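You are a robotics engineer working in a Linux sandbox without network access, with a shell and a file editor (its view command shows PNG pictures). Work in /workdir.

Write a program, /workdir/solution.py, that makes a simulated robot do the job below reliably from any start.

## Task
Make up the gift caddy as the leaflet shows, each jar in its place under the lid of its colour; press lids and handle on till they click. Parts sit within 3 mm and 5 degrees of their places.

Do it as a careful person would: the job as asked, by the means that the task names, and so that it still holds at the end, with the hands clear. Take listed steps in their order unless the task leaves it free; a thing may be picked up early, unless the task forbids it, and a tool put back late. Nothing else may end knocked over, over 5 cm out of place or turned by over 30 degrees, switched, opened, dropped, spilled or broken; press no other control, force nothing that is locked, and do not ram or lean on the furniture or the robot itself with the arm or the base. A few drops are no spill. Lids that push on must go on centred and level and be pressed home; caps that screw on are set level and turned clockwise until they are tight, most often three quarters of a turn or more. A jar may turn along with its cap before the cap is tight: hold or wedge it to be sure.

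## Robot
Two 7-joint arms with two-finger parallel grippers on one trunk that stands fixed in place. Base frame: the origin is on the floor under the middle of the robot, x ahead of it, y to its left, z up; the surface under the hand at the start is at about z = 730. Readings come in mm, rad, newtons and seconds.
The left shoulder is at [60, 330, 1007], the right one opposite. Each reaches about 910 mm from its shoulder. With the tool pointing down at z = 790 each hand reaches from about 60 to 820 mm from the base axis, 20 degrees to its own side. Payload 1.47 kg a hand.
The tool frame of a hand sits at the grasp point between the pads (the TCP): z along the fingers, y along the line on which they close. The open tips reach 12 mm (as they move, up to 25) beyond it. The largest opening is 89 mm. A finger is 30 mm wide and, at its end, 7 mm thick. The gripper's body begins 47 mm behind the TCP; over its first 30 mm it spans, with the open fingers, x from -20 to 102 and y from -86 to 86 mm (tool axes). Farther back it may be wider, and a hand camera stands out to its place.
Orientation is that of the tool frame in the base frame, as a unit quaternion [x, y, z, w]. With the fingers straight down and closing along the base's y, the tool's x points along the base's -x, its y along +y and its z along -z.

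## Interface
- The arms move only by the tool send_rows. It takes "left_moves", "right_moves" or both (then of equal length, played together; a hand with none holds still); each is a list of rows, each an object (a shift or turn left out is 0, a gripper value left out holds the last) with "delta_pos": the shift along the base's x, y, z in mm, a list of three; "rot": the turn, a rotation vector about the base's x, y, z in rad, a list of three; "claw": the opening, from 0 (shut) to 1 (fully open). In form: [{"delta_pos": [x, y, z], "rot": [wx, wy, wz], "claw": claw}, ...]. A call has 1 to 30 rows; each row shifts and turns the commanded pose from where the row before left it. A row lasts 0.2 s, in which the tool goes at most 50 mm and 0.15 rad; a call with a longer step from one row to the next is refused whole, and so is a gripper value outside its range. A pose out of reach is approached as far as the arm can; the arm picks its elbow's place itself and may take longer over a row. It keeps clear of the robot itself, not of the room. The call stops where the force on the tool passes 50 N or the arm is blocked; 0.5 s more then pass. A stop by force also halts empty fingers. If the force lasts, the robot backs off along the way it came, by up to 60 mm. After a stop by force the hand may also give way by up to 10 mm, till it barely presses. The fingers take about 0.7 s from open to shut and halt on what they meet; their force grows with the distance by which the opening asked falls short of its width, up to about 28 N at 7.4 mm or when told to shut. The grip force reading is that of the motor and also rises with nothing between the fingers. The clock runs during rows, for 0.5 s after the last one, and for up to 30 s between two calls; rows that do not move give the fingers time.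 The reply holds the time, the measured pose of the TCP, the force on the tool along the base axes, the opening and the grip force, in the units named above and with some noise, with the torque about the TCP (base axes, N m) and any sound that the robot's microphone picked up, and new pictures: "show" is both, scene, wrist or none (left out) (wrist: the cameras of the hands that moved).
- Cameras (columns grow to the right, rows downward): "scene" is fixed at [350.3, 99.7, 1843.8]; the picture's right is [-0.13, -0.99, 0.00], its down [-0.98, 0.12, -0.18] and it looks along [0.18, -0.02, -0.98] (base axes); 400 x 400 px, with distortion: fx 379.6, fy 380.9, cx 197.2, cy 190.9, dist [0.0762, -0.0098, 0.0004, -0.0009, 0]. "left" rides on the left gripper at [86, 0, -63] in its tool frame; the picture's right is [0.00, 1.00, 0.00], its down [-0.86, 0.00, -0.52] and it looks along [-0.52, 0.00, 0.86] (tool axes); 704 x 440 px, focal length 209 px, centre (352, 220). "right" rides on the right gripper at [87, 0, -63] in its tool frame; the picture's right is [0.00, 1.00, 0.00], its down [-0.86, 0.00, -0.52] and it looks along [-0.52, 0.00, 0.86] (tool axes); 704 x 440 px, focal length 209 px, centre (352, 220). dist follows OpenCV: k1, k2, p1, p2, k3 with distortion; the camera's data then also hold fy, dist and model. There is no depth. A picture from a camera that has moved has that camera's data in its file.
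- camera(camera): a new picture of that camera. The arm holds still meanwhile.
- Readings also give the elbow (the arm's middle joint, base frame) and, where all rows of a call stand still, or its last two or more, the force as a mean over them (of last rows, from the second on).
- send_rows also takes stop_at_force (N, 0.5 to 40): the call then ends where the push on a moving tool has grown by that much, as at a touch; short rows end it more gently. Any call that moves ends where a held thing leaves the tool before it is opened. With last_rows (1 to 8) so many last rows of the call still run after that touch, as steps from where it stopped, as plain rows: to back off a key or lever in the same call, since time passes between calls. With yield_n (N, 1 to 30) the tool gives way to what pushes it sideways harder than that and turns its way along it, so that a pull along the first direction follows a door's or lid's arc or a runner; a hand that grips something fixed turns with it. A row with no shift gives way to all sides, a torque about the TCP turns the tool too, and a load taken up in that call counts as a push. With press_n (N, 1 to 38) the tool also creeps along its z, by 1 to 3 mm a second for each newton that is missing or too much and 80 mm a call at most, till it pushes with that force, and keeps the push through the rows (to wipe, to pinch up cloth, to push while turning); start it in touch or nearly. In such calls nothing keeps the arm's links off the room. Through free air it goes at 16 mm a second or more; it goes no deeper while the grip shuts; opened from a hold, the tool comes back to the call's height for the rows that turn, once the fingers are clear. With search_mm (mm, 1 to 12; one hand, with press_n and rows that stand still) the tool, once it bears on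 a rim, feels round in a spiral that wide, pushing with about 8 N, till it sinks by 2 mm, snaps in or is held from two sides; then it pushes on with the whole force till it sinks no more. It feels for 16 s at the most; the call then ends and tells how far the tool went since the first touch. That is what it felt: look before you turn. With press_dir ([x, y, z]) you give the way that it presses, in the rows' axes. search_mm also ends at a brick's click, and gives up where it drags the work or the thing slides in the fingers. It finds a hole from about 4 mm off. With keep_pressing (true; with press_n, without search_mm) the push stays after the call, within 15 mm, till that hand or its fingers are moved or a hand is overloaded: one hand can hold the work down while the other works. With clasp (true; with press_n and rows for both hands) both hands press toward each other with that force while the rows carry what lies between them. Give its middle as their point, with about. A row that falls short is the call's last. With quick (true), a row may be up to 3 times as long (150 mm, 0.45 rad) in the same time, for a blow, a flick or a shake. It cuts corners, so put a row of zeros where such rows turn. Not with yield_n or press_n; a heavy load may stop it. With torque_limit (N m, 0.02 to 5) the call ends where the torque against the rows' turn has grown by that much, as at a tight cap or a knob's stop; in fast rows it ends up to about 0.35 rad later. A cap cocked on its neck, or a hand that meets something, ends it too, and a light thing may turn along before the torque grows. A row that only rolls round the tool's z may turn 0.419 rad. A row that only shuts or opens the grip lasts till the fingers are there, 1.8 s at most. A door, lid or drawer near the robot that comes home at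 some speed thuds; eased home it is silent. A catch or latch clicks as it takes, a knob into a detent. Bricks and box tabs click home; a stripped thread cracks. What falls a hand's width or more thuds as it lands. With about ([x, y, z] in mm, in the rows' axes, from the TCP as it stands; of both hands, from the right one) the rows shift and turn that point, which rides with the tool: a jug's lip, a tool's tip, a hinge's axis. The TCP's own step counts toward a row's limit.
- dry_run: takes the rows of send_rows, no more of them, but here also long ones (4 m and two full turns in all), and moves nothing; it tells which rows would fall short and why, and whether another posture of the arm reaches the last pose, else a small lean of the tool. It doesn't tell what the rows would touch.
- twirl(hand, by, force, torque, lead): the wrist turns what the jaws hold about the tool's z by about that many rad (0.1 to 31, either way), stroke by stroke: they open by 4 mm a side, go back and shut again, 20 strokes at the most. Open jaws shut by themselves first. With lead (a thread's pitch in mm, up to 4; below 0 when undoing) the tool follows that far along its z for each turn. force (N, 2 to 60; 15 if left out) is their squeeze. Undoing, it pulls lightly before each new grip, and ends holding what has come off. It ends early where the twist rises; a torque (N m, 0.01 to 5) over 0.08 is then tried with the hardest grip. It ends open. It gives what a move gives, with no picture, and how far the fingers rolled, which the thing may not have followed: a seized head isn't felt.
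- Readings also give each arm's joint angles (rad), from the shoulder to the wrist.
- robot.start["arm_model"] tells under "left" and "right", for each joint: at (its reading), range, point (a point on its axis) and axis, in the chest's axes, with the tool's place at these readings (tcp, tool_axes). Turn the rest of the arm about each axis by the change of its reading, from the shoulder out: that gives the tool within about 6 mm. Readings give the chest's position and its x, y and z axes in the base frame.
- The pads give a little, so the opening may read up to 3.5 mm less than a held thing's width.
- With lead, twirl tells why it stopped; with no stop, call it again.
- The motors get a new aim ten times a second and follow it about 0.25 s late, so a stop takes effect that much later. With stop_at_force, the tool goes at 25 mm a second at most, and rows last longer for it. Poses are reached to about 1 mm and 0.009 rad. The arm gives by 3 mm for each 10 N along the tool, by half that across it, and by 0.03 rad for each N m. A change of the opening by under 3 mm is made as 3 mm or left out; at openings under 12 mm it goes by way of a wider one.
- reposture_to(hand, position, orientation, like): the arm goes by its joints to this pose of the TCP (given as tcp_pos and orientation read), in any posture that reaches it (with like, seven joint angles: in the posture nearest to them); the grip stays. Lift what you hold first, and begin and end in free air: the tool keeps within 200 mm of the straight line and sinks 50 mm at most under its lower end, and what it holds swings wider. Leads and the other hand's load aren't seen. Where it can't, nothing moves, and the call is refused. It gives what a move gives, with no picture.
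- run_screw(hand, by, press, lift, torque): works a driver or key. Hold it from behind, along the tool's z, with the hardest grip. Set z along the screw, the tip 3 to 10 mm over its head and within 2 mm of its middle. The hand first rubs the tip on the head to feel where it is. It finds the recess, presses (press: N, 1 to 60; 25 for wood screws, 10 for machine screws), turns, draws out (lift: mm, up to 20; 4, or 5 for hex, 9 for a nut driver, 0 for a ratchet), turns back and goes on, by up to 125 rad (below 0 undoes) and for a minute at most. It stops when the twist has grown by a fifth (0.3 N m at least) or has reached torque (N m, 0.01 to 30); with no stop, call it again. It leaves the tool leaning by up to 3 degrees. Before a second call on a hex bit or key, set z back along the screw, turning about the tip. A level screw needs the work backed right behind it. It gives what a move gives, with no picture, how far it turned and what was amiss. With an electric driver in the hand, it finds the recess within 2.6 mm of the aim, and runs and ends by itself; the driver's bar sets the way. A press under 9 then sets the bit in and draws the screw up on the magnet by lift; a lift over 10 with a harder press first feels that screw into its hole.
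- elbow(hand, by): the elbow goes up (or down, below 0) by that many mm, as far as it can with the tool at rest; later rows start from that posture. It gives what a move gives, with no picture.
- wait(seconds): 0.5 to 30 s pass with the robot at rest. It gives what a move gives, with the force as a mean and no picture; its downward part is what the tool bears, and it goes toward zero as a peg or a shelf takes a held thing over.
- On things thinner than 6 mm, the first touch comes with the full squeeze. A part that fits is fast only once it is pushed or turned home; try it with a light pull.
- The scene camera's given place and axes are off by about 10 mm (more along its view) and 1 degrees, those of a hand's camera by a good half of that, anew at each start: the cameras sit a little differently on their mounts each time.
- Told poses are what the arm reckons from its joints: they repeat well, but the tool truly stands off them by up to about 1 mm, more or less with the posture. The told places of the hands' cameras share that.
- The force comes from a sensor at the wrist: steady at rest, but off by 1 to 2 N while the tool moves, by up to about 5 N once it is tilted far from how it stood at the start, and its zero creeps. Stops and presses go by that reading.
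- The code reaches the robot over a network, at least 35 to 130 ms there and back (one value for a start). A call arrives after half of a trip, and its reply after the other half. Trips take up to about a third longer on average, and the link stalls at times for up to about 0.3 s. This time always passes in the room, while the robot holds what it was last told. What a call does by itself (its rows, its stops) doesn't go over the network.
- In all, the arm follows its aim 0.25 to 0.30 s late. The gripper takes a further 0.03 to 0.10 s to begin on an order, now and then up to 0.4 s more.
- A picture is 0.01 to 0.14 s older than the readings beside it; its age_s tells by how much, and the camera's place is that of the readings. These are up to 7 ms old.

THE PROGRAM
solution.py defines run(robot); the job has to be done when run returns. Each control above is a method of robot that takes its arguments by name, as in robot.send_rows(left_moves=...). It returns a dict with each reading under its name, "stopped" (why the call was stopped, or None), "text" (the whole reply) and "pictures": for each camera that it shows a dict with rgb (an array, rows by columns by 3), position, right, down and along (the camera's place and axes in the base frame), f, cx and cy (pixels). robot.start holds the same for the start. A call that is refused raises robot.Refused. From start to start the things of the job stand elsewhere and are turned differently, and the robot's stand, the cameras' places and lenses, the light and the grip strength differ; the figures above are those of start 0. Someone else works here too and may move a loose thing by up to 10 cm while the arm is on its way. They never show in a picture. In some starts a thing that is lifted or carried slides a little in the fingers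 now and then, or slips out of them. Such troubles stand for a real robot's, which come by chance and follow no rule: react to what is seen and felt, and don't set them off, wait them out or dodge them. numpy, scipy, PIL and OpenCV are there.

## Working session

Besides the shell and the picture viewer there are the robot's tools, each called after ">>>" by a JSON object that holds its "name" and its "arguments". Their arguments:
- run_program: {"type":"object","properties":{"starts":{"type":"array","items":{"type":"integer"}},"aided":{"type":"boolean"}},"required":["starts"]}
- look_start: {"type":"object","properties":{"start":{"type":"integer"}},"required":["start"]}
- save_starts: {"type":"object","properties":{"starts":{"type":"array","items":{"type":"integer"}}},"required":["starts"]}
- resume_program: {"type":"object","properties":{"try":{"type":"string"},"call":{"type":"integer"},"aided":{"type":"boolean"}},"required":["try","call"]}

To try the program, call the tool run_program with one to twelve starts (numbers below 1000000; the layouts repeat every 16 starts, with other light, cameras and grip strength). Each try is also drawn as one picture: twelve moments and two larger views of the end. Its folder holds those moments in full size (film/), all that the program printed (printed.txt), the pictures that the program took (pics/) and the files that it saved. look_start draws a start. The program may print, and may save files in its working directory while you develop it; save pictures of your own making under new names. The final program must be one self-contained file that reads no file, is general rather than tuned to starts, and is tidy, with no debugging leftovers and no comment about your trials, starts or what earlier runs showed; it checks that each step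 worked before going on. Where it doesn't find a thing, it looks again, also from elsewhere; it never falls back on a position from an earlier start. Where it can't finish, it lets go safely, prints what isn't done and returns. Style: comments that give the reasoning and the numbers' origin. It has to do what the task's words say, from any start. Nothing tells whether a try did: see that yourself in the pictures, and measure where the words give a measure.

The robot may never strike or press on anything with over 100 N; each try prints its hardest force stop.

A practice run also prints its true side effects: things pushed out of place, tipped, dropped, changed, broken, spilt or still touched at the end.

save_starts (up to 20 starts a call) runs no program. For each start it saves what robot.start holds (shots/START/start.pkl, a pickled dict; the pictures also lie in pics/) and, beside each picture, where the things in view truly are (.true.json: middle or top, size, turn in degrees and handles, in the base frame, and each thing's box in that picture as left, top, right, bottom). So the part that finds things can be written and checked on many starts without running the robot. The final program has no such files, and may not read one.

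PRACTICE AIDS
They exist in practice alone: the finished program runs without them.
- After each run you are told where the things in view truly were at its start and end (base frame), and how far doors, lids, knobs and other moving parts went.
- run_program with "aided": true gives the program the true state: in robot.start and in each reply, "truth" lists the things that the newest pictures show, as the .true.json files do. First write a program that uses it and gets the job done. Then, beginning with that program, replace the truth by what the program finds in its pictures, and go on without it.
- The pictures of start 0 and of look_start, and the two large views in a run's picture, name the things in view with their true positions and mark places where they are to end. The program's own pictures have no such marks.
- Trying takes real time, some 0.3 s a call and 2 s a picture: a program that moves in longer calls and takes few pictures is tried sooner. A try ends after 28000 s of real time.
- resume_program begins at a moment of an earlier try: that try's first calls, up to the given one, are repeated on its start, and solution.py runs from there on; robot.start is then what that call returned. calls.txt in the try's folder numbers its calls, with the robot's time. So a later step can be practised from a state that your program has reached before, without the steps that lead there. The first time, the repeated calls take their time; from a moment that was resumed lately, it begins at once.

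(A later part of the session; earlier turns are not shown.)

```bash
cd /workdir && cat src/50_vision.py src/55_calibration.py src/60_search.py src/62_reading.py src/65_things.py
```

```text
# ---------------------------------------------------------------- pictures and edge fitting

def lookup(image, pixels):
    """Bilinear values of an image at an array of (column, row) places."""
    flat = pixels.reshape(-1, 2).astype(np.float32)
    # remap takes a table with fewer than 32767 rows and columns.
    table = np.resize(flat, (len(flat) // 512 + 1, 512, 2))
    values = cv2.remap(image, table, None, cv2.INTER_LINEAR, borderMode=cv2.BORDER_REPLICATE)
    return values.reshape(-1, *image.shape[2:])[:len(flat)].reshape(*pixels.shape[:-1], *image.shape[2:])


class View:
    """A hand camera's picture, the camera's pose, and the parts of the hand that stand in it."""

    def __init__(self, picture, camera, blind=()):
        self.rgb, self.camera, self.blind = picture["rgb"], camera, list(blind)
        self.focal = picture["f"]
        # The told centre counts from the picture's corner, array indices from the first pixel's middle.
        self.centre = np.array([picture["cx"], picture["cy"]]) - 0.5
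        self.smooth = cv2.GaussianBlur(self.rgb.astype(np.float32), (0, 0), 0.6)

    @property
    def eye(self):
        return self.camera[:3, 3]

    def project(self, points):
        local = (points - self.eye) @ self.camera[:3, :3]
        return self.centre + self.focal * local[..., :2] / np.maximum(local[..., 2:], 1e-3)

    def rays(self, pixels):
        """Unit rays through pixels, in the camera's own axes."""
        return unit(np.c_[(pixels - self.centre) / self.focal, np.ones(len(pixels))])

    def shows(self, points, others=()):
        pixels = self.project(points)
        seen = ((pixels > 3) & (pixels < np.array(self.rgb.shape[1::-1]) - 4)).all(axis=1)
        for solids, grow in ((self.blind, 1.5), (others, -0.4)):
            for solid in solids:
                seen[seen] = ~solid.hides(self.eye, points[seen], grow)
        return seen

    def clear(self):
        """1 at each pixel that the hand leaves free, else 0."""
        rows, columns = self.rgb.shape[:2]
        pixels = np.mgrid[2:rows:4, 2:columns:4][::-1].reshape(2, -1).T
        free = self.shows(carry(self.camera, 400 * self.rays(pixels))).reshape(rows // 4, -1)
        return cv2.resize(cv2.erode(free.astype(np.float32), None), (columns, rows))

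    def outline(self, edges, T):
        """Where the rows of an edge table lie for this view (base frame), and their directions."""
        points, ways, radii = carry(T, edges[:, :3]), edges[:, 3:6] @ T[:3, :3].T, edges[:, 6:]
        across = np.cross(ways, points - self.eye)
        sight = 1 - (radii / np.linalg.norm(across, axis=1, keepdims=True)) ** 2
        # A rod that is seen end-on has no outline along it; such rows get no direction.
        return points + radii * unit(across) / np.sqrt(np.maximum(sight, 0.1)), ways * (sight > 0.1)


def nudge(freedom, amounts):
    """A small change of pose along the named freedoms (mm, degrees)."""
    change = dict.fromkeys(("x", "y", "z", "roll", "pitch", "yaw"), 0.0)
    change.update(zip(freedom, amounts))
    values = np.array(list(change.values()))
    return pose(values[:3], Rotation.from_rotvec(np.radians(values[3:])).as_matrix())


PROFILE_STEP = 0.5      # pixels
FAINT_EDGE = 0.035      # change of colour per pixel, as a share of the brightness, that counts half


def edge_profiles(shape, T, views, freedom, others, width):
    """For each visible edge point: how strong an edge the picture shows at each offset across
    it, and how many pixels it moves that way per unit of each freedom."""
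    offsets = np.arange(-width, width + 0.1, PROFILE_STEP)
    solids = [solid.placed(T) for solid in shape.opaque] + list(others)
    strengths, slopes = [np.zeros((0, len(offsets) - 2))], [np.zeros((0, len(freedom)))]
    for view in views:
        points, ways = view.outline(shape.edges, T)
        along = view.project(points + ways) - view.project(points)
        # An edge seen nearly end-on covers too few pixels to count.
        seen = view.shows(points, solids) & (np.linalg.norm(along, axis=1) > 0.2)
        if not seen.any():
            continue
        pixels, along = view.project(points[seen]), unit(along[seen])
        normals = along[:, ::-1] * (1, -1)
        across = pixels[:, None] + offsets[:, None] * normals[:, None]
        colours = sum(lookup(view.smooth, across + step * along[:, None]) for step in (-1, 0, 1)) / 3
        change = np.linalg.norm(colours[:, 2:] - colours[:, :-2], axis=2) / (2 * PROFILE_STEP)
        strengths.append(change / (np.linalg.norm(colours, axis=2).mean(axis=1, keepdims=True) + 60))
        moved = [view.project(view.outline(shape.edges[seen], T @ nudge(freedom, step))[0])
                 for step in 0.1 * np.eye(len(freedom))]
        slopes.append(np.array([((m - pixels) * normals).sum(axis=1) / 0.1 for m in moved]).T)
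    return np.vstack(strengths), np.vstack(slopes)


def best_on_grid(strengths, slopes, spans):
    """The change of pose, each freedom within its span, that lays the most points on edges."""
    pace = np.sqrt((slopes ** 2).mean(axis=0)) + 1e-6
    # Steps of about 0.8 pixels, but no more than some 10000 trials in all.
    most = int(10000 ** (1 / len(spans))) // 2
    counts = np.clip(np.ceil(spans * pace / 0.8), 1, most).astype(int)
    trials = np.array(list(itertools.product(*[np.linspace(-s, s, 2 * n + 1) for s, n in zip(spans, counts)])))
    thin = slice(None, None, len(slopes) // 500 + 1)
    scores = strengths[thin] / (strengths[thin] + FAINT_EDGE)
    columns = np.rint(trials @ slopes[thin].T / PROFILE_STEP).astype(int) + scores.shape[1] // 2
    total = scores[np.arange(len(scores)), np.clip(columns, 0, scores.shape[1] - 1)].mean(axis=1)
    # Of two equally good poses take the one nearer the guess.
    return trials[np.argmax(total - 0.01 * ((trials / spans) ** 2).sum(axis=1))]


def nearest_peaks(strengths):
    """Offset (pixels) and trust (0 to 1) of the edge that lies nearest the middle of each profile."""
    left, mid, right = strengths[:, :-2], strengths[:, 1:-1], strengths[:, 2:]
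    offsets = (np.arange(mid.shape[1]) - mid.shape[1] // 2) * PROFILE_STEP
    trust = (mid >= left) * (mid > right) * mid ** 2 / (mid ** 2 + FAINT_EDGE ** 2)
    pick = np.arange(len(mid)), np.argmax(trust / (1 + offsets ** 2), axis=1)
    summit = (right - left) / (2 * (2 * mid - left - right) + 1e-9) * PROFILE_STEP
    return np.where(trust[pick] > 0, offsets[pick[1]] + summit[pick], 0), trust[pick]


def fit(shape, T, views, spans, others=()):
    """Lays a shape's edges on the pictures' edges. spans tells, by freedom in the shape's own
    frame, how far the pose may be off. Gives the pose and its support: the share of the edges
    in view that the pictures bear out, 0 if too little is in view."""
    freedom, spans = list(spans), np.array(list(spans.values()), float)
    strengths, slopes = edge_profiles(shape, T, views, freedom, others, 2)
    if len(slopes) < 12:
        return T, 0.0
    width = min(40, int(np.percentile(np.abs(slopes) @ spans, 90)) + 2)
    amounts = best_on_grid(*edge_profiles(shape, T, views, freedom, others, width), spans)
    for tolerance in (1.0, 0.7, 0.5, 0.5):
        strengths, slopes = edge_profiles(shape, T @ nudge(freedom, amounts), views, freedom, others, 3)
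        if len(slopes) < 12:
            return T, 0.0
        offsets, trust = nearest_peaks(strengths)
        weights = trust / (1 + (offsets / tolerance) ** 2) ** 2
        # A freedom that the pictures hardly show stays near the guess.
        hold = 4 / spans ** 2
        normal = slopes.T @ (slopes * weights[:, None]) + np.diag(hold)
        amounts = amounts + np.linalg.solve(normal, slopes.T @ (weights * offsets) - hold * amounts)
    return T @ nudge(freedom, amounts), float(np.mean(trust * (np.abs(offsets) < 0.8)))


# ---------------------------------------------------------------- finding the camera's true mount

def matched_rays(views):
    """Features that two views share: both views' numbers and the ray in each (camera axes)."""
    sift = cv2.SIFT_create(contrastThreshold=0.02, enable_precise_upscale=True)
    found = []
    for view in views:
        keys, codes = sift.detectAndCompute(cv2.cvtColor(view.rgb, cv2.COLOR_RGB2GRAY), None)
        pixels = np.array([key.pt for key in keys])
        found.append((pixels, np.sqrt(codes / codes.sum(axis=1, keepdims=True))))
    rows = []
    for i, j in itertools.combinations(range(len(views)), 2):
        pairs = cv2.BFMatcher().knnMatch(found[i][1], found[j][1], k=2)
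        clear = [(a.queryIdx, a.trainIdx) for a, b in pairs if a.distance < 0.75 * b.distance]
        first, second = np.array(clear, int).reshape(-1, 2).T
        u, v = found[i][0][first], found[j][0][second]
        # What stays at its place in the picture is part of the hand.
        rows.append(np.c_[np.tile((i, j), (len(u), 1)), views[i].rays(u), views[j].rays(v)][
            np.linalg.norm(u - v, axis=1) > 4])
    return np.vstack(rows)


def crossings(cameras, matches):
    """Where each match's two rays pass each other, and the angle (rad) by which they miss."""
    A, B = cameras[matches[:, 0].astype(int)], cameras[matches[:, 1].astype(int)]
    a = np.einsum("nij,nj->ni", A[:, :3, :3], matches[:, 2:5])
    b = np.einsum("nij,nj->ni", B[:, :3, :3], matches[:, 5:8])
    base, normal = B[:, :3, 3] - A[:, :3, 3], np.cross(a, b)
    square = (normal ** 2).sum(axis=1) + 1e-12
    s, t = ((np.cross(base, ray) * normal).sum(axis=1) / square for ray in (b, a))
    miss = (unit(normal) * base).sum(axis=1) / np.hypot(s, t)
    return A[:, :3, 3] + s[:, None] * a, np.where((s > 60) & (t > 60), miss, 1.0)


def calibrate(pictures, tools, mount):
    """The camera's pose in the tool frame, from pictures taken at the given tool poses with the
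    fingers wide open, starting from the told mount. Also gives points of the room, triangulated.

    The room's features, seen from several sides, fix how the camera is turned but only roughly
    where it sits; the fingers, whose size is known, then fix the place to a few tenths of a mm."""
    views = [View(picture, tool @ mount) for picture, tool in zip(pictures, tools)]
    matches = matched_rays(views)
    points, miss = crossings(np.array([view.camera for view in views]), matches)
    matches = matches[(np.abs(miss) < 0.06) & (np.abs(points[:, 2] - TABLE - 150) < 220)]
    # Of all pictures' median only the hand is left sharp.
    median = dict(pictures[0], rgb=np.median([picture["rgb"] for picture in pictures], axis=0))

    def poses(x):
        changes = x.reshape(-1, 6)
        turns = Rotation.from_rotvec(np.radians(changes[:, 3:])).as_matrix()
        own, *slack = [pose(change[:3], turn) for change, turn in zip(changes, turns)]
        return mount @ own, np.array([tool @ play @ mount @ own for tool, play in zip(tools, slack)])

    def misfit(x, softness, spread):
        pixels = crossings(poses(x)[1], matches)[1] * views[0].focal / softness
        return np.r_[np.sign(pixels) * np.sqrt(np.log1p(pixels ** 2)) * softness / 0.3, x / spread]

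    # Each told tool pose may be off by some 0.5 mm and 0.1 degrees of its own.
    play = np.tile([0.5] * 3 + [0.1] * 3, len(tools))
    x = np.zeros(6 + len(play))
    for softness, place_spread, span in ((8, 15, 0), (3, 15, 0), (1, 15, 7), (0.5, 0.1, 2), (0.5, 0.1, 1)):
        spread = np.r_[[place_spread] * 3, [1.0] * 3, play]
        x = least_squares(misfit, x, args=(softness, spread), x_scale=spread, max_nfev=12).x
        if span:
            mount, x[:6] = poses(x)[0], 0
            off = fit(FINGER_OUTLINE, pose(), [View(median, mount)], dict(x=span, y=span, z=span))[0]
            mount = shifted(mount, -off[:3, 3])
    points, miss = crossings(poses(x)[1], matches)
    return mount, points[np.abs(miss) * views[0].focal < 0.7]


# ---------------------------------------------------------------- searching the table

class Plan:
    """A part of the table as if seen from straight above. Each view is laid onto a level plane;
    only the edges that truly lie at that plane's height fall on each other in all of them."""

    CELL = 2.0

    def __init__(self, views, low, high):
        self.views, self.corner = views, np.array(low, float)
        self.size = tuple(int(n) for n in (np.array(high) - low) / self.CELL)
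        self.places = np.dstack(np.meshgrid(*[np.arange(n) for n in self.size])) * self.CELL + self.corner
        self.edges = functools.cache(self.edges)

    def laid(self, view, z):
        """The view's colours on the plane, and how sharply it sees each cell (0: not at all)."""
        lens = np.array([[view.focal, 0, view.centre[0]], [0, view.focal, view.centre[1]], [0, 0, 1]])
        cells = np.array([[self.CELL, 0, self.corner[0]], [0, self.CELL, self.corner[1]], [0, 0, z], [0, 0, 1]])
        warp = lens @ inverse(view.camera)[:3] @ cells
        colours, clear = (cv2.warpPerspective(image, warp, self.size, flags=cv2.INTER_LINEAR | cv2.WARP_INVERSE_MAP)
                          for image in (view.smooth, view.clear))
        height, aside = view.eye[2] - z, self.places - view.eye[:2]
        ahead = aside @ view.camera[:2, 2] > height * view.camera[2, 2]
        # The solid angle under which the camera sees a cell, scaled to 1 for 300 mm straight below.
        angle = 300 ** 2 * max(height, 0) / ((aside ** 2).sum(axis=2) + height ** 2) ** 1.5
        return colours, (clear * ahead * angle).astype(np.float32)

    def edges(self, z):
        """For each cell a complex number: its size tells how clear an edge lies there at this
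        height, its angle is twice the edge's direction, so that dark and light sides count alike."""
        total, weights = 0, 0.05
        for view in self.views:
            colours, weight = self.laid(view, z)
            dx, dy = (cv2.Sobel(colours, -1, *order, scale=1 / 8) for order in ((1, 0), (0, 1)))
            doubled = ((dy - 1j * dx) ** 2).sum(axis=2)
            strength = np.sqrt(np.abs(doubled)) / (np.linalg.norm(colours, axis=2) + 60)
            total = total + weight * doubled / (np.abs(doubled) + 1e-6) * strength / (strength + FAINT_EDGE)
            weights = weights + weight
        return total / weights

    def places_for(self, shape, base, levels, yaws, count):
        """The likeliest poses of a shape that stands at height base, judged by its level edges
        at the given heights above that."""
        padded = [fft.next_fast_len(n + 80) for n in self.size[::-1]]
        fields = [fft.fft2(self.edges(base + level), padded) for level in levels]
        rows = [shape.edges[(np.abs(shape.edges[:, 2] - level) < 1) & (np.abs(shape.edges[:, 5]) < 0.1)]
                for level in levels]
        scores = []
        for yaw in yaws:
            spectrum = 0
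            for field, edges in zip(fields, rows):
                ways = (edges[:, 3] + 1j * edges[:, 4]) * np.exp(1j * np.radians(yaw))
                points = (edges[:, 0] + 1j * edges[:, 1]) * np.exp(1j * np.radians(yaw)) + 1j * ways * edges[:, 6]
                stencil = np.zeros(padded, np.complex64)
                cells = [np.rint(part / self.CELL).astype(int) for part in (points.imag, points.real)]
                np.add.at(stencil, tuple(cells), ways ** 2 / len(ways) / len(levels))
                spectrum = spectrum + field * np.conj(fft.fft2(stencil))
            scores.append(fft.ifft2(spectrum).real[:self.size[1], :self.size[0]].astype(np.float32))
        best, turn = np.max(scores, axis=0), np.argmax(scores, axis=0)
        peaks = np.argwhere((best == cv2.dilate(best, np.ones((13, 13)))) & (best > 0.03))
        peaks = sorted(map(tuple, peaks), key=lambda cell: -best[cell])[:count]
        return [standing(*self.places[cell], base, yaws[turn[cell]]) for cell in peaks]


# ---------------------------------------------------------------- reading the pictures

# Hue of each colour in degrees (red 0, green 120), with the table taken as white.
HUES = dict(red=1, orange=23, yellow=50, green=124, blue=-140, pink=-28)


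def white_of(view):
    """The colour of the table in this view; most of it is bare."""
    spots = np.array(list(itertools.product(range(330, 850, 20), range(-450, 450, 20), [TABLE])))
    return np.median(lookup(view.smooth, view.project(spots[view.shows(spots)])), axis=0)


def tint(colours):
    """Colours as complex numbers: the angle is the hue, the size the saturation."""
    return colours @ np.exp(2j * np.pi / 3 * np.arange(3)) / (colours.max(axis=-1) + 1e-6)


def tint_at(points, views, solids):
    """The prevailing tint of those points that the views show."""
    tints = np.concatenate([tint(lookup(view.smooth, view.project(points)) / white_of(view))[view.shows(points, solids)]
                            for view in views])
    return np.median(tints.real) + 1j * np.median(tints.imag) if len(tints) else 0j


def hue_error(found, colour):
    return abs(wrapped(np.degrees(np.angle(found)) - HUES[colour]))


def pocket_sign(T, views):
    """Above 0 if the caddy at T has its pocket on its -x side, where it breaks the even look of
    the wall's foot (by 30 % and more; shadows alone make 10 %). 0 if that side is not in view."""
    spots = carry(T, list(itertools.product((-79, -82.5, -85), (-80, -60, 60, 80, -25, -8, 8, 25), [20])))
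    changes = []
    for view in views:
        if view.shows(spots, CADDY.at(T)).all():
            beside, pocket = lookup(view.smooth, view.project(spots)).reshape(3, 2, 4, 3).mean(axis=2).swapaxes(0, 1)
            changes.append(np.linalg.norm(pocket - beside) / np.linalg.norm(beside) - 0.2)
    return np.median(changes) if changes else 0.0


def print_sign(T, views):
    """Above 0 if the card at T has its print on its -y face, whose brightness then varies by
    over 10 %. 0 if that face is not in view."""
    spots = carry(T, list(itertools.product(range(-28, 29, 2), [-2], range(22, 62, 2))))
    greys = [lookup(view.smooth, view.project(spots)).sum(axis=1) for view in views
             if unit(T[:3, 3] - view.eye) @ T[:3, 1] > 0.25 and view.shows(spots).all()]
    return np.median([grey.std() / grey.mean() - 0.07 for grey in greys]) if greys else 0.0


def either_way(T, sign, views):
    """T, or T turned half round, whichever the sign speaks for."""
    return max(T, T @ standing(0, 0, 0, 180), key=lambda turned: sign(turned, views))


def find_leaflet(points, views, near):
    """The leaflet's pose: the steep plane that holds most of the room's points around `near`."""
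    points = points[(points[:, 2] > TABLE + 35) & (np.linalg.norm(points[:, :2] - near[:2], axis=1) < 380)]
    a, b, c = points[np.random.default_rng(0).integers(len(points), size=(3, 400))]
    normals = unit(np.cross(b - a, c - a))
    close = np.abs(normals @ points.T - (normals * a).sum(axis=1, keepdims=True)) < 4
    steep = np.linalg.norm(normals[:, :2], axis=1) > 0.7
    points = points[close[np.argmax(close.sum(axis=1) * steep)]]
    middle = points.mean(axis=0)
    back = np.linalg.svd(points - middle, full_matrices=False)[2][2]
    back = back * np.sign(back[0])
    across = unit(np.cross(back, UP))
    rising = np.cross(across, back)
    foot = middle - rising * (middle[2] - TABLE) / rising[2]
    foot = foot + across * np.mean(np.percentile((points - foot) @ across, (2, 98)))
    return fit(LEAFLET, pose(foot, np.c_[across, back, rising]), views, dict(x=70))[0]


def find_wall(plan):
    """The wall, which stands just beyond the long straight edge of the table on the left."""
    along_x = plan.edges(TABLE).real.mean(axis=1) * (plan.places[:, 0, 1] > 400)
    edge = plan.places[np.argmax(along_x), 0, 1] if along_x.max() > 0.25 else plan.places[-1, 0, 1]
    return box((-500, 1500), (edge + 18, edge + 300), (0, 2000))


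class Clutter:
    """Whatever else lies on the table: the places where no view sees the bare top though no known
    thing hides it. It serves as a solid of a finger's length in height."""

    T, reach, TOP = pose(), np.inf, TABLE + 45

    def __init__(self, plan, known):
        bare = np.zeros(plan.size[::-1], bool)
        for view in plan.views:
            colours, weight = plan.laid(view, TABLE)
            colours = colours / white_of(view)
            bare |= (weight > 0.05) & (np.abs(tint(colours)) < 0.15) & (colours.max(axis=2) > 0.4)
        spots = np.c_[plan.places[~bare], np.full((~bare).sum(), TABLE + 2)]
        hidden = ~np.any([view.shows(spots, known) for view in plan.views], axis=0)
        bare[~bare] = hidden | (np.min([solid.distance(spots) for solid in known], axis=0) < 8)
        bare = cv2.morphologyEx(bare.astype(np.uint8), cv2.MORPH_CLOSE, np.ones((3, 3)))
        self.corner, self.room = plan.corner, cv2.distanceTransform(bare, cv2.DIST_L2, 5) * plan.CELL

    def distance(self, points):
        return np.hypot(lookup(self.room, (points[:, :2] - self.corner) / Plan.CELL), np.maximum(points[:, 2] - self.TOP, 0))


# ---------------------------------------------------------------- kinds of things

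@dataclasses.dataclass
class Kind:
    shape: Shape
    levels: tuple               # heights of the level edges by which it is searched for
    width: float                # between the pads
    gaps: tuple = ()            # the opening to come with, and the one to let go with
    grasps: list = ()           # the tool's poses in its frame
    turns: list = (pose(),)     # the turns that leave it the same
    leans: list = (pose(),)     # how it may give way when it is gripped
    half: float = 0.0           # of a flat part: half its length
    painted: np.ndarray = None  # of a jar or lid: points that show its colour

    @property
    def is_round(self):
        return len(self.turns) > 2


ANY_WAY = [standing(0, 0, 0, yaw) for yaw in range(-180, 180, 15)]
ROUND_TILTS = (-16, -8, 0, 8, 15, 22, 30, 38, 46, 53, 60)
BOTH_WAYS = [pose(), standing(0, 0, 0, 180)]


def pinches(offsets, level, tilts, width, yaws=(0,)):
    return [pinch(x, level, yaw, tilt, width) for x in offsets for tilt in tilts for yaw in yaws]


# The fingers lean to reach far. On a jar they stay 2 mm above the caddy's rim, on a lid 2 mm above
# the table. A short divider is taken beside its middle, where the long one will cross it; the card
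# near an end, so that the finger behind it finds room between two lids.
JARS = Kind(JAR, (JAR_HEIGHT, *BAND), 54, (78, 64), pinches([0], RIM - FLOOR + 2, (*ROUND_TILTS, 67), 54),
            ANY_WAY, painted=circle(JAR_RADIUS + 0.3, np.mean(BAND))[:, :3])
LIDS = Kind(LID, (12.8,), 58, (80, 68), pinches([0], 2, ROUND_TILTS, 58),
            ANY_WAY, painted=circle(15, LID_HEIGHT)[:, :3])
LONG = Kind(LONG_DIVIDER, (40,), 4, (28, 20), pinches((0, -58, 58), 20, (0, 12, 24, 36, 46), 4), BOTH_WAYS, half=105)
SHORT = Kind(SHORT_DIVIDER, (40,), 4, (28, 20), pinches((-26, 26), 20, (0, 12, 24, 36), 4), BOTH_WAYS, half=69)
CARDS = Kind(CARD, (68,), 3, (24, 13), pinches((-28, 28), 58, (0,), 3, (0, 180)),
             leans=[swung(X, lean, 63 * UP) for lean in (0, -6, -10, -13, 6, 10, 13)], half=35)
HANDLES = Kind(HANDLE, (BAR,), 16, (50, 40), pinches((0, -25), BAR - 19, (0, 15, 30, 45, 55, 65, 72), 16), BOTH_WAYS, half=123)
CADDIES = Kind(CADDY, (RIM,), 6, (30, 26), [standing(0, 0, 0, yaw) @ pose(109 * Y) @ grasp for yaw in (0, 180)
                                            for grasp in pinches((-34, 34), 18, (-8, -4, 0, 4, 8), 6, (0, 180))], half=134)


class Thing:
    """A part of the kit. It stands by itself, or rides with a parent: a hand, the caddy, a jar."""

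    def __init__(self, name, kind, seat=None, colour=None):
        self.name, self.kind, self.seat, self.colour = name, kind, seat, colour
        self.parent, self.local, self.origin = None, None, None
        self.lost = self.doubted = False

    @property
    def pose(self):
        return self.parent.pose @ self.local if self.parent else self.local

    def put(self, T, parent=None):
        self.parent, self.local = parent, inverse(parent.pose) @ T if parent else T

    def solids(self):
        return self.kind.shape.at(self.pose)
```

```bash
cd /workdir && cat src/70_arm.py src/75_table.py src/80_planning.py
```

```text
# ---------------------------------------------------------------- one arm

class Trouble(Exception):
    """A step did not work out."""


class Arm:
    """Moves one arm and keeps its latest readings. Every move starts from the measured pose, so
    what a stop or a sagging load did to the commanded pose never adds up."""

    FARTHEST, NEAREST = 637.0, 215.0     # shoulder to wrist, with some bend left in the elbow

    def __init__(self, robot, side):
        self.robot, self.side, self.sign = robot, side, 1 if side == "left" else -1
        self.linkage = Linkage(robot.start, side)
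        self.rest = pose((350, self.sign * 320, 980), tool_axes(0, 10))
        self.rest_joints = next(self.linkage.postures(self.rest))
        self.load, self.clicked = None, False
        self.read(robot.start)
        self.idle_force = self.force
        told = robot.start["pictures"][side]
        axes = Rotation.from_matrix(np.c_[told["right"], told["down"], told["along"]]).as_matrix()
        self.mount = inverse(self.pose) @ pose(told["position"], axes)

    def read(self, reply):
        own = {key[len(self.side) + 1:]: value for key, value in reply.items() if key.startswith(self.side + "_")}
        self.pose = pose(own["tcp_pos"], Rotation.from_quat(own["orientation"]).as_matrix())
        self.force, self.joints = np.array(own["force"]), np.array(own["joint angles"])
        self.opening, self.stopped = own["opening"], reply["stopped"]
        self.clicked |= "snap" in (reply.get("heard") or "")

    def send(self, rows, **options):
        for first in range(0, len(rows), 30):
            reply = self.robot.send_rows(**{self.side + "_moves": rows[first:first + 30]}, **options)
            self.read(reply)
            if self.stopped:
                break
        return reply

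    def move(self, *goals, step=35.0, guard=None):
        """Goes straight from pose to pose, `step` mm a row; with a guard (N) only until it feels
        that much. Tells whether it went the whole way."""
        if all(steps_between(self.pose, goal, 2.5) == 1 for goal in goals) and not guard:
            return True
        rows = []
        for A, B in zip((self.pose, *goals), goals):
            count = steps_between(A, B, step)
            rows += [dict(delta_pos=list((B - A)[:3, 3] / count), rot=list(turn_between(A, B) / count))] * count
        self.send(rows, **({"stop_at_force": guard} if guard else {}))
        return not self.stopped

    def swing(self, goal, joints):
        """Goes by the joints, which also puts the elbow in its place. Tells whether it got there."""
        try:
            self.read(self.robot.reposture_to(hand=self.side, position=list(goal[:3, 3]), like=list(joints),
                                              orientation=list(Rotation.from_matrix(goal[:3, :3]).as_quat())))
        except self.robot.Refused:
            return False
        return not self.stopped

    def grip(self, opening):
        if abs(opening - self.opening) > 1.5:
            self.send([dict(claw=min(1.0, opening / WIDE_OPEN))])

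    def press(self, most, deepest):
        """Pushes straight down until it hears a click (True), or feels `most` N or has sunk by
        `deepest` mm (False), and eases off again.

        The arm gives about 1 mm for each newton, mostly at its shoulder. So the push is made as a
        turn about the shoulder, and what still pulls sideways is taken out from step to step;
        otherwise the hand would drag the work along."""
        anchor, lever = self.pose, self.pose[:3, 3] - self.linkage.shoulder
        turn = 3.5 * np.cross(UP, lever) / (lever[:2] @ lever[:2])
        total = np.r_[-(self.force - self.idle_force)[2] * UP, 0, 0, 0]
        while not self.clicked and total[2] > -2 * most - deepest:
            push, off = self.force - self.idle_force, (anchor - self.pose)[:3, 3]
            if push[2] > most or off[2] > deepest:
                break
            shift = np.cross(turn, lever) + (0.7 * off + 0.12 * push) * (1, 1, 0)
            self.send([dict(delta_pos=list(shift), rot=list(turn))])
            total += np.r_[shift, turn]
            dbg("   press", self.force - self.idle_force, (self.pose - anchor)[:3, 3], self.clicked)
            if self.stopped:
                return self.clicked     # a stop eases off by itself
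        self.send([dict(delta_pos=list(-total[:3] / 4), rot=list(-total[3:] / 4))] * 4)
        return self.clicked

    def picture(self):
        # A picture is up to 0.14 s older than its readings, so the hand first comes to rest.
        reply = self.send([dict(delta_pos=[0, 0, 0])] * 2, show="wrist")
        self.idle_force = self.force
        return reply["pictures"][self.side]

    def view(self, picture, tool, hidden_by=()):
        own = [solid.placed(tool) for solid in fingers(self.opening) + HAND_BODY[:1]]
        return View(picture, tool @ self.mount, own + list(hidden_by))

    def reaches(self, T, spare=0):
        return self.NEAREST + spare < self.linkage.stretch(T) < self.FARTHEST - spare

    def bearing(self, place):
        """The direction (degrees) from the shoulder to a place."""
        out = place - self.linkage.shoulder
        return np.degrees(np.arctan2(out[1], out[0]))

    def bends(self, joints):
        """The arm's course from shoulder to hand as rows of point and radius, as the cameras see
        it. The housings of elbow and wrist stand out along their axes, to the arm's own side."""
        T, points, axes = self.linkage.forward(joints)
        elbow, wrist, out = points[3], points[5], self.sign * axes
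        forearm = out[4] * np.sign(out[4] @ (wrist - elbow))
        return np.array([(*points[1], 62), (*elbow, 60), (*(elbow + 78 * out[3]), 66),
                         (*(wrist - 275 * forearm + 65 * out[3]), 48), (*(wrist - 250 * forearm), 48),
                         (*(wrist - 165 * forearm), 42), (*(wrist + 62 * out[5]), 42), (*wrist, 44),
                         (*carry(T, -self.linkage.wrist_back * UP), 44), (*carry(T, -170 * UP), 44)])

    def links(self, joints):
        """The arm as a string of balls, no more than 35 mm apart."""
        bends = self.bends(joints)
        return np.vstack([np.linspace(a, b, int(np.linalg.norm(b - a) / 35) + 2) for a, b in zip(bends, bends[1:])])

    def hand(self, T=None):
        return [solid.placed(self.pose if T is None else T) for solid in fingers(self.opening) + HAND_BODY + [HAND_CAMERA]]

    def solids(self, at_rest=False):
        T, joints = (self.rest, self.rest_joints) if at_rest else (self.pose, self.joints)
        bends = self.bends(joints)
        return self.hand(T) + [tube(a[3] + 10, a[:3], b[:3]) for a, b in zip(bends, bends[1:])]

    def skin(self):
        """The hand with what it holds, in the tool frame."""
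        held = [carry(self.load.local, self.load.kind.shape.skin)] if self.load else []
        return np.vstack([hand_skin(round(self.opening))] + held)


# ---------------------------------------------------------------- what stands where

# The leaflet's plan of the jars, back row first and from left to right, in the caddy's frame.
CELLS = dict(red=(36, 72), yellow=(36, 0), green=(36, -72), pink=(-36, 72), blue=(-36, 0), orange=(-36, -72))
LID_HOME = 60.0         # a closed lid's underside above the jar's
POCKET_FLOOR, POCKET_TOP = 4.0, 20.0
CARD_FALL = 8.0         # the card slides the last mm by itself, where the lids leave no room for a finger
HANDLE_HOME = 10.0

# Where the left camera goes to see the table (place, yaw, tilt, roll); the right one mirrors it.
# The turns about all three axes are what reveals the camera's mount.
SURVEY = [((560, 250, 1090), 0, 30, 0), ((700, 260, 1060), 0, 48, 0), ((620, 100, 1070), -45, 25, 15),
          ((520, 120, 1050), -90, 10, 0), ((560, 330, 1050), 55, 15, -15), ((480, 200, 1080), -20, 38, -18),
          ((600, 60, 1020), -10, 5, 0)]

SURE = 0.4              # a fit's support from which on the thing counts as seen


def search(plan, shape, base, levels, yaws, count):
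    """The likeliest poses of a shape, each fitted to the views, with its support; best first."""
    spans = dict(x=5, y=5, yaw=3) if len(yaws) > 1 else dict(x=5, y=5)
    found = [fit(shape, T, plan.views, spans) for T in plan.places_for(shape, base, levels, yaws, count)]
    return sorted(found, key=lambda pair: -pair[1])


class Table:
    """The arms, the kit and all that is in their way."""

    def __init__(self, robot):
        self.arms = [Arm(robot, "left"), Arm(robot, "right")]
        self.caddy = Thing("caddy", CADDIES)
        self.dividers = [Thing("long divider", LONG, standing(0, 0, FLOOR, 90)),
                         Thing("first short divider", SHORT, standing(0, 36, FLOOR)),
                         Thing("second short divider", SHORT, standing(0, -36, FLOOR))]
        self.jars = [Thing(f"{colour} jar", JARS, standing(*cell, FLOOR), colour) for colour, cell in CELLS.items()]
        self.lids = [Thing(f"{jar.colour} lid", LIDS, raised(jar.seat, LID_HOME), jar.colour) for jar in self.jars]
        self.card = Thing("card", CARDS, standing(-78.5, 0, POCKET_FLOOR + CARD_FALL, -90))
        self.handle = Thing("handle", HANDLES, standing(0, 0, HANDLE_HOME, 90))
        self.parts = [*self.dividers, *self.jars, *self.lids, self.card, self.handle]
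        self.fixtures, self.ground = [], []

    def other(self, arm):
        return self.arms[arm is self.arms[0]]

    def solids(self, *but):
        """All that is known to stand there, but for some things and whatever rides with them."""
        things = [thing for thing in [self.caddy] + self.parts
                  if thing.local is not None and thing not in but and thing.parent not in but]
        return self.fixtures + [solid for thing in things for solid in thing.solids()]

    def obstacles(self, arm, *but, other_rests=False):
        return self.solids(arm, *but) + self.other(arm).solids(other_rests) + self.ground

    def look(self, arm):
        return arm.view(arm.picture(), arm.pose, self.other(arm).hand())

    def survey(self):
        """Finds the cameras' mounts and everything on the table; if need be, from more places."""
        views, points = [], []
        # The left elbow may begin right next to the wall; that way it only draws away from it.
        left = self.arms[0]
        T, joints = left.linkage.leaned(left.joints, 12)
        if joints is not None:
            left.swing(T, joints)
        for arm in self.arms[::-1]:
            arm.swing(arm.rest, arm.rest_joints)
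            arm.grip(WIDE_OPEN)
        for offset in ((0, 0, 0), (-70, -30, -20)):
            for arm in self.arms:
                pictures, tools = [], []
                for place, yaw, tilt, roll in SURVEY:
                    axes = tool_axes(arm.sign * yaw, tilt, arm.sign * roll)
                    T = pose(np.add(place, offset) * (1, arm.sign, 1) - axes @ CAMERA_AT, axes)
                    arm.swing(T, next(arm.linkage.postures(T)))
                    pictures.append(arm.picture())
                    tools.append(arm.pose)
                arm.swing(arm.rest, arm.rest_joints)
                arm.mount, seen = calibrate(pictures, tools, arm.mount)
                points.append(seen)
                views += [arm.view(picture, tool) for picture, tool in zip(pictures, tools)]
            plan = Plan(views, (270, -620), (1010, 720))
            missing = self.identify(plan)
            if not missing:
                self.fixtures += LEAFLET.at(find_leaflet(np.vstack(points), views, self.caddy.pose[:3, 3]))
                self.add_wall(find_wall(plan))
                self.ground = [Clutter(plan, self.solids()), box((200, 1200), (-1500, 1500), (TABLE - 40, TABLE))]
                return
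        raise Trouble("can't find the " + ", ".join(missing))

    def add_wall(self, wall):
        self.fixtures.append(wall)
        for arm in self.arms:
            arm.linkage.leftmost = wall.T[1, 3] - wall.half[1] - 170

    def identify(self, plan):
        """Finds the kit in a plan of the whole table, and tells what is missing."""
        views, base, missing = plan.views, TABLE + STAND_FLOOR, []
        for thing in self.jars + self.lids:
            thing.local = None

        def best(name, shape, *how):
            T, support = (search(plan, shape, *how) or [(pose(), 0)])[0]
            dbg(name, T[:3, 3], round(yaw_of(T), 1), round(support, 2))
            if support < SURE + 0.05:
                missing.append(name)
            return T

        self.caddy.put(either_way(best("caddy", CADDY, TABLE, (RIM,), range(0, 180, 3), 3), pocket_sign, views))
        # A flat part alone looks like any straight edge, so each is searched for with its stand.
        filled = sum((shape.moved(slot) for shape, slot in RACK_SLOTS), RACK)
        rack = best("dividers", filled, base, (40, -2), range(0, 360, 3), 3)
        for divider, (shape, slot) in zip(self.dividers, RACK_SLOTS):
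            divider.put(fit(shape, rack @ slot, views, dict(x=8, y=2, yaw=1))[0])
        card = best("card", CARD + CARD_STAND, base, (68, 14.5, -4), range(0, 180, 6), 12)
        self.card.put(either_way(card, print_sign, views))
        self.handle.put(best("handle", HANDLE + HANDLE_STAND, base, (BAR, 35.5, -2), range(0, 180, 3), 3))
        self.fixtures = RACK.at(rack) + CARD_STAND.at(card) + HANDLE_STAND.at(self.handle.pose)
        for things in (self.jars, self.lids):
            kind = things[0].kind
            found = [T for T, support in search(plan, kind.shape, TABLE, kind.levels, (0,), 16)
                     if support > SURE and self.has_room(kind.shape, T)]
            tints = [tint_at(carry(T, kind.painted), views, kind.shape.at(T)) for T in found]
            errors = np.array([[hue_error(tint, thing.colour) + 90 * (abs(tint) < 0.15) for tint in tints]
                               for thing in things])
            named = {i: j for i, j in zip(*linear_sum_assignment(errors)) if errors[i, j] < 20}
            for i, thing in enumerate(things):
                if i in named:
                    thing.put(found[named[i]])
                else:
                    missing.append(thing.name)
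            dbg([(thing.colour, *thing.pose[:2, 3].round().astype(int).tolist()) for thing in things if thing.local is not None])
        return missing

    def fitted(self, thing, views, spans, frame=None):
        """A thing's pose as new views show it, and its support. The spans count in the thing's own
        frame unless another is given."""
        frame = thing.pose if frame is None else frame
        local = inverse(frame) @ thing.pose
        T, support = fit(thing.kind.shape.moved(local), frame, views, spans, self.solids(thing) + self.riders(thing))
        return T @ local, support

    def refit(self, thing, views, spans, frame=None):
        """Corrects a thing's pose from new views, and tells whether they bear it out."""
        T, support = self.fitted(thing, views, spans, frame)
        dbg(f"  fit {thing.name}: {support:.2f}", (T - thing.pose)[:3, 3], np.degrees(turn_between(thing.pose, T)), truth=(thing, T))
        # Faint edges, such as a clear jar's from above, will do if they are just where expected.
        seen = support > SURE or (support > 0.6 * SURE and np.linalg.norm((T - thing.pose)[:3, 3]) < 2)
        if seen:
            thing.put(T, thing.parent)
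        return seen

    def has_room(self, shape, T, *but):
        """Whether a shape at T keeps out of all known things. A clear jar's foot looks much like a lid."""
        return clearance(carry(T, shape.skin), self.solids(*but)) > -4

    def has_colour(self, thing, T, views):
        """Whether the views show the colour of a jar or lid where they would if it stood at T."""
        found = tint_at(carry(T, thing.kind.painted), views, thing.kind.shape.at(T) + self.solids(thing))
        return abs(found) > 0.15 and hue_error(found, thing.colour) < 20

    def riders(self, thing):
        return [solid for part in self.parts if part.parent is thing for solid in part.solids()]


# ---------------------------------------------------------------- planning

RISE = 45.0     # things are reached and left by at least this much of straight way up


def strain(arm, T, opening, obstacles, spare):
    """How awkward it is for the hand to come straight down to T; infinite if it can't, with some
    mm and degrees to spare."""
    twist = abs(wrapped(yaw_of(T) - arm.bearing(T[:3, 3])))
    lean = np.degrees(np.arccos(min(1, -T[2, 2])))
    # The last joint turns by 172 degrees either way; a leaning hand's camera meets the arm sooner.
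    if twist + spare > (168 if lean < 10 else 133) or not (arm.reaches(T, spare) and arm.reaches(raised(T, RISE), spare)):
        return np.inf
    gap = 12.0
    for height in (0, 15, RISE):
        gap = clearance(carry(raised(T, height), hand_skin(opening)), obstacles, gap)
        if gap < 0.1 + spare / 3:
            return np.inf
    return 14 / gap + twist / 45 + lean / 12 + max(0, arm.linkage.stretch(raised(T, RISE)) - 590) / 10


def easiest(arm, poses, grasp, opening, obstacles, count, spare=3):
    """The easiest few of a thing's poses at which the hand can hold it by this grasp, with their strain."""
    rated = sorted(((strain(arm, T @ grasp, opening, obstacles, spare), T) for T in poses), key=lambda pair: pair[0])
    fitting = ((cost, T) for cost, T in rated if cost < np.inf
               and any(clearance(arm.links(q), obstacles) > spare for q in arm.linkage.postures(T @ grasp)))
    return list(itertools.islice(fitting, count))


def drawn_in(arm, T, by=0):
    """T, drawn toward the table's front middle by some mm, or as far as the arm's reach demands."""
    inward = unit(np.r_[300 - T[0, 3], -T[1, 3], 0])
    return shifted(T, inward * max(by, 1.3 * (arm.linkage.stretch(T) + 2 - arm.FARTHEST)))


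def straight(arm, joints, *poses):
    """The joints every 25 mm on a straight way from pose to pose; None if the arm can't follow."""
    way = [joints]
    for A, B in zip(poses, poses[1:]):
        for share in np.linspace(0, 1, steps_between(A, B, 25) + 1)[1:]:
            way.append(arm.linkage.follow(way[-1], between(A, B, share)))
            if way[-1] is None:
                return None
    return way


@dataclasses.dataclass
class Way:
    up: list                # the poses up to where the hand crosses over
    down: list              # the poses from where it has crossed
    joints: np.ndarray      # the arm's joints when it has crossed
    swings: bool            # whether it crosses by the joints rather than in a straight line


def route(arm, joints, start, goal, skin, obstacles, swings, then=(), like=None):
    """The lowest clear way from start to goal that goes up, across and down, and from which the arm
    can go straight on to some further poses; None if there is none. A swing by the joints gets more
    room, since its way is less exactly known, and must keep a load upright; it ends in a posture
    like the given joints, else in one of the usual ones."""
    margin = 22 if swings else 9

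    def tools(way):
        return [arm.linkage.forward(q)[0] for q in way]

    def gap(way):
        return min(clearance(carry(T, skin), obstacles) for T in tools(way))

    def room(way):
        return min(clearance(arm.links(q), obstacles) for q in way)

    def crossings(q, A, B):
        if not swings:
            yield straight(arm, q, A, B)
            return
        for end in arm.linkage.postures(B) if like is None else (straight(arm, like, goal, B) or [])[-1:]:
            way = list(np.linspace(q, end, int(np.abs(end - q).max() / 0.04) + 2))
            if not arm.load or all(T[2, :3] @ start[2, :3] > 0.93 for T in tools(way)):
                yield way

    for inset, rise in itertools.product((0, 60, 130), (0, 15, 30, 50, 75, 100, 130, 165, 200, 240)):
        level = min(start[2, 3], goal[2, 3]) + rise
        up, down = ([raised(T, min(RISE, height)), drawn_in(arm, raised(T, height), inset)]
                    for T in (start, goal) for height in [max(0, level - T[2, 3])])
        if min(clearance(carry(T, skin), obstacles) for T in (up[1], down[1])) < margin:
            continue
        lifting = straight(arm, joints, start, up[0])
        rising = lifting and straight(arm, lifting[-1], *up)
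        for crossing in crossings(rising[-1], up[1], down[1]) if rising else ():
            sinking = crossing and gap(crossing) > margin - 2 and straight(arm, crossing[-1], down[1], down[0])
            ending = sinking and straight(arm, sinking[-1], down[0], goal, *then)
            if (ending and gap(rising[1:] + sinking) > 0
                    and room(lifting + rising + crossing + sinking + ending) > min(0, room([joints]) - 2)):
                return Way(up, [down[1], down[0], goal], crossing[-1], swings)
    return None


@dataclasses.dataclass
class Choice:
    """How to take a thing."""
    arm: Arm
    grasp: np.ndarray       # the tool's pose in the thing's frame ...
    turn: np.ndarray        # ... after this turn of the thing, which leaves it the same
    joints: np.ndarray      # the posture in which the arm comes above it


def outlook(target, bearing, slope, distance):
    """The tool's pose from which its camera sees the target along a bearing, at `slope` degrees
    from straight down. The target then shows in the upper half of the picture, clear of the fingers."""
    ray, axes = tool_axes(bearing, slope)[:, 2], tool_axes(bearing, slope + 8)
    return pose(target - distance * ray - axes @ CAMERA_AT, axes)
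```

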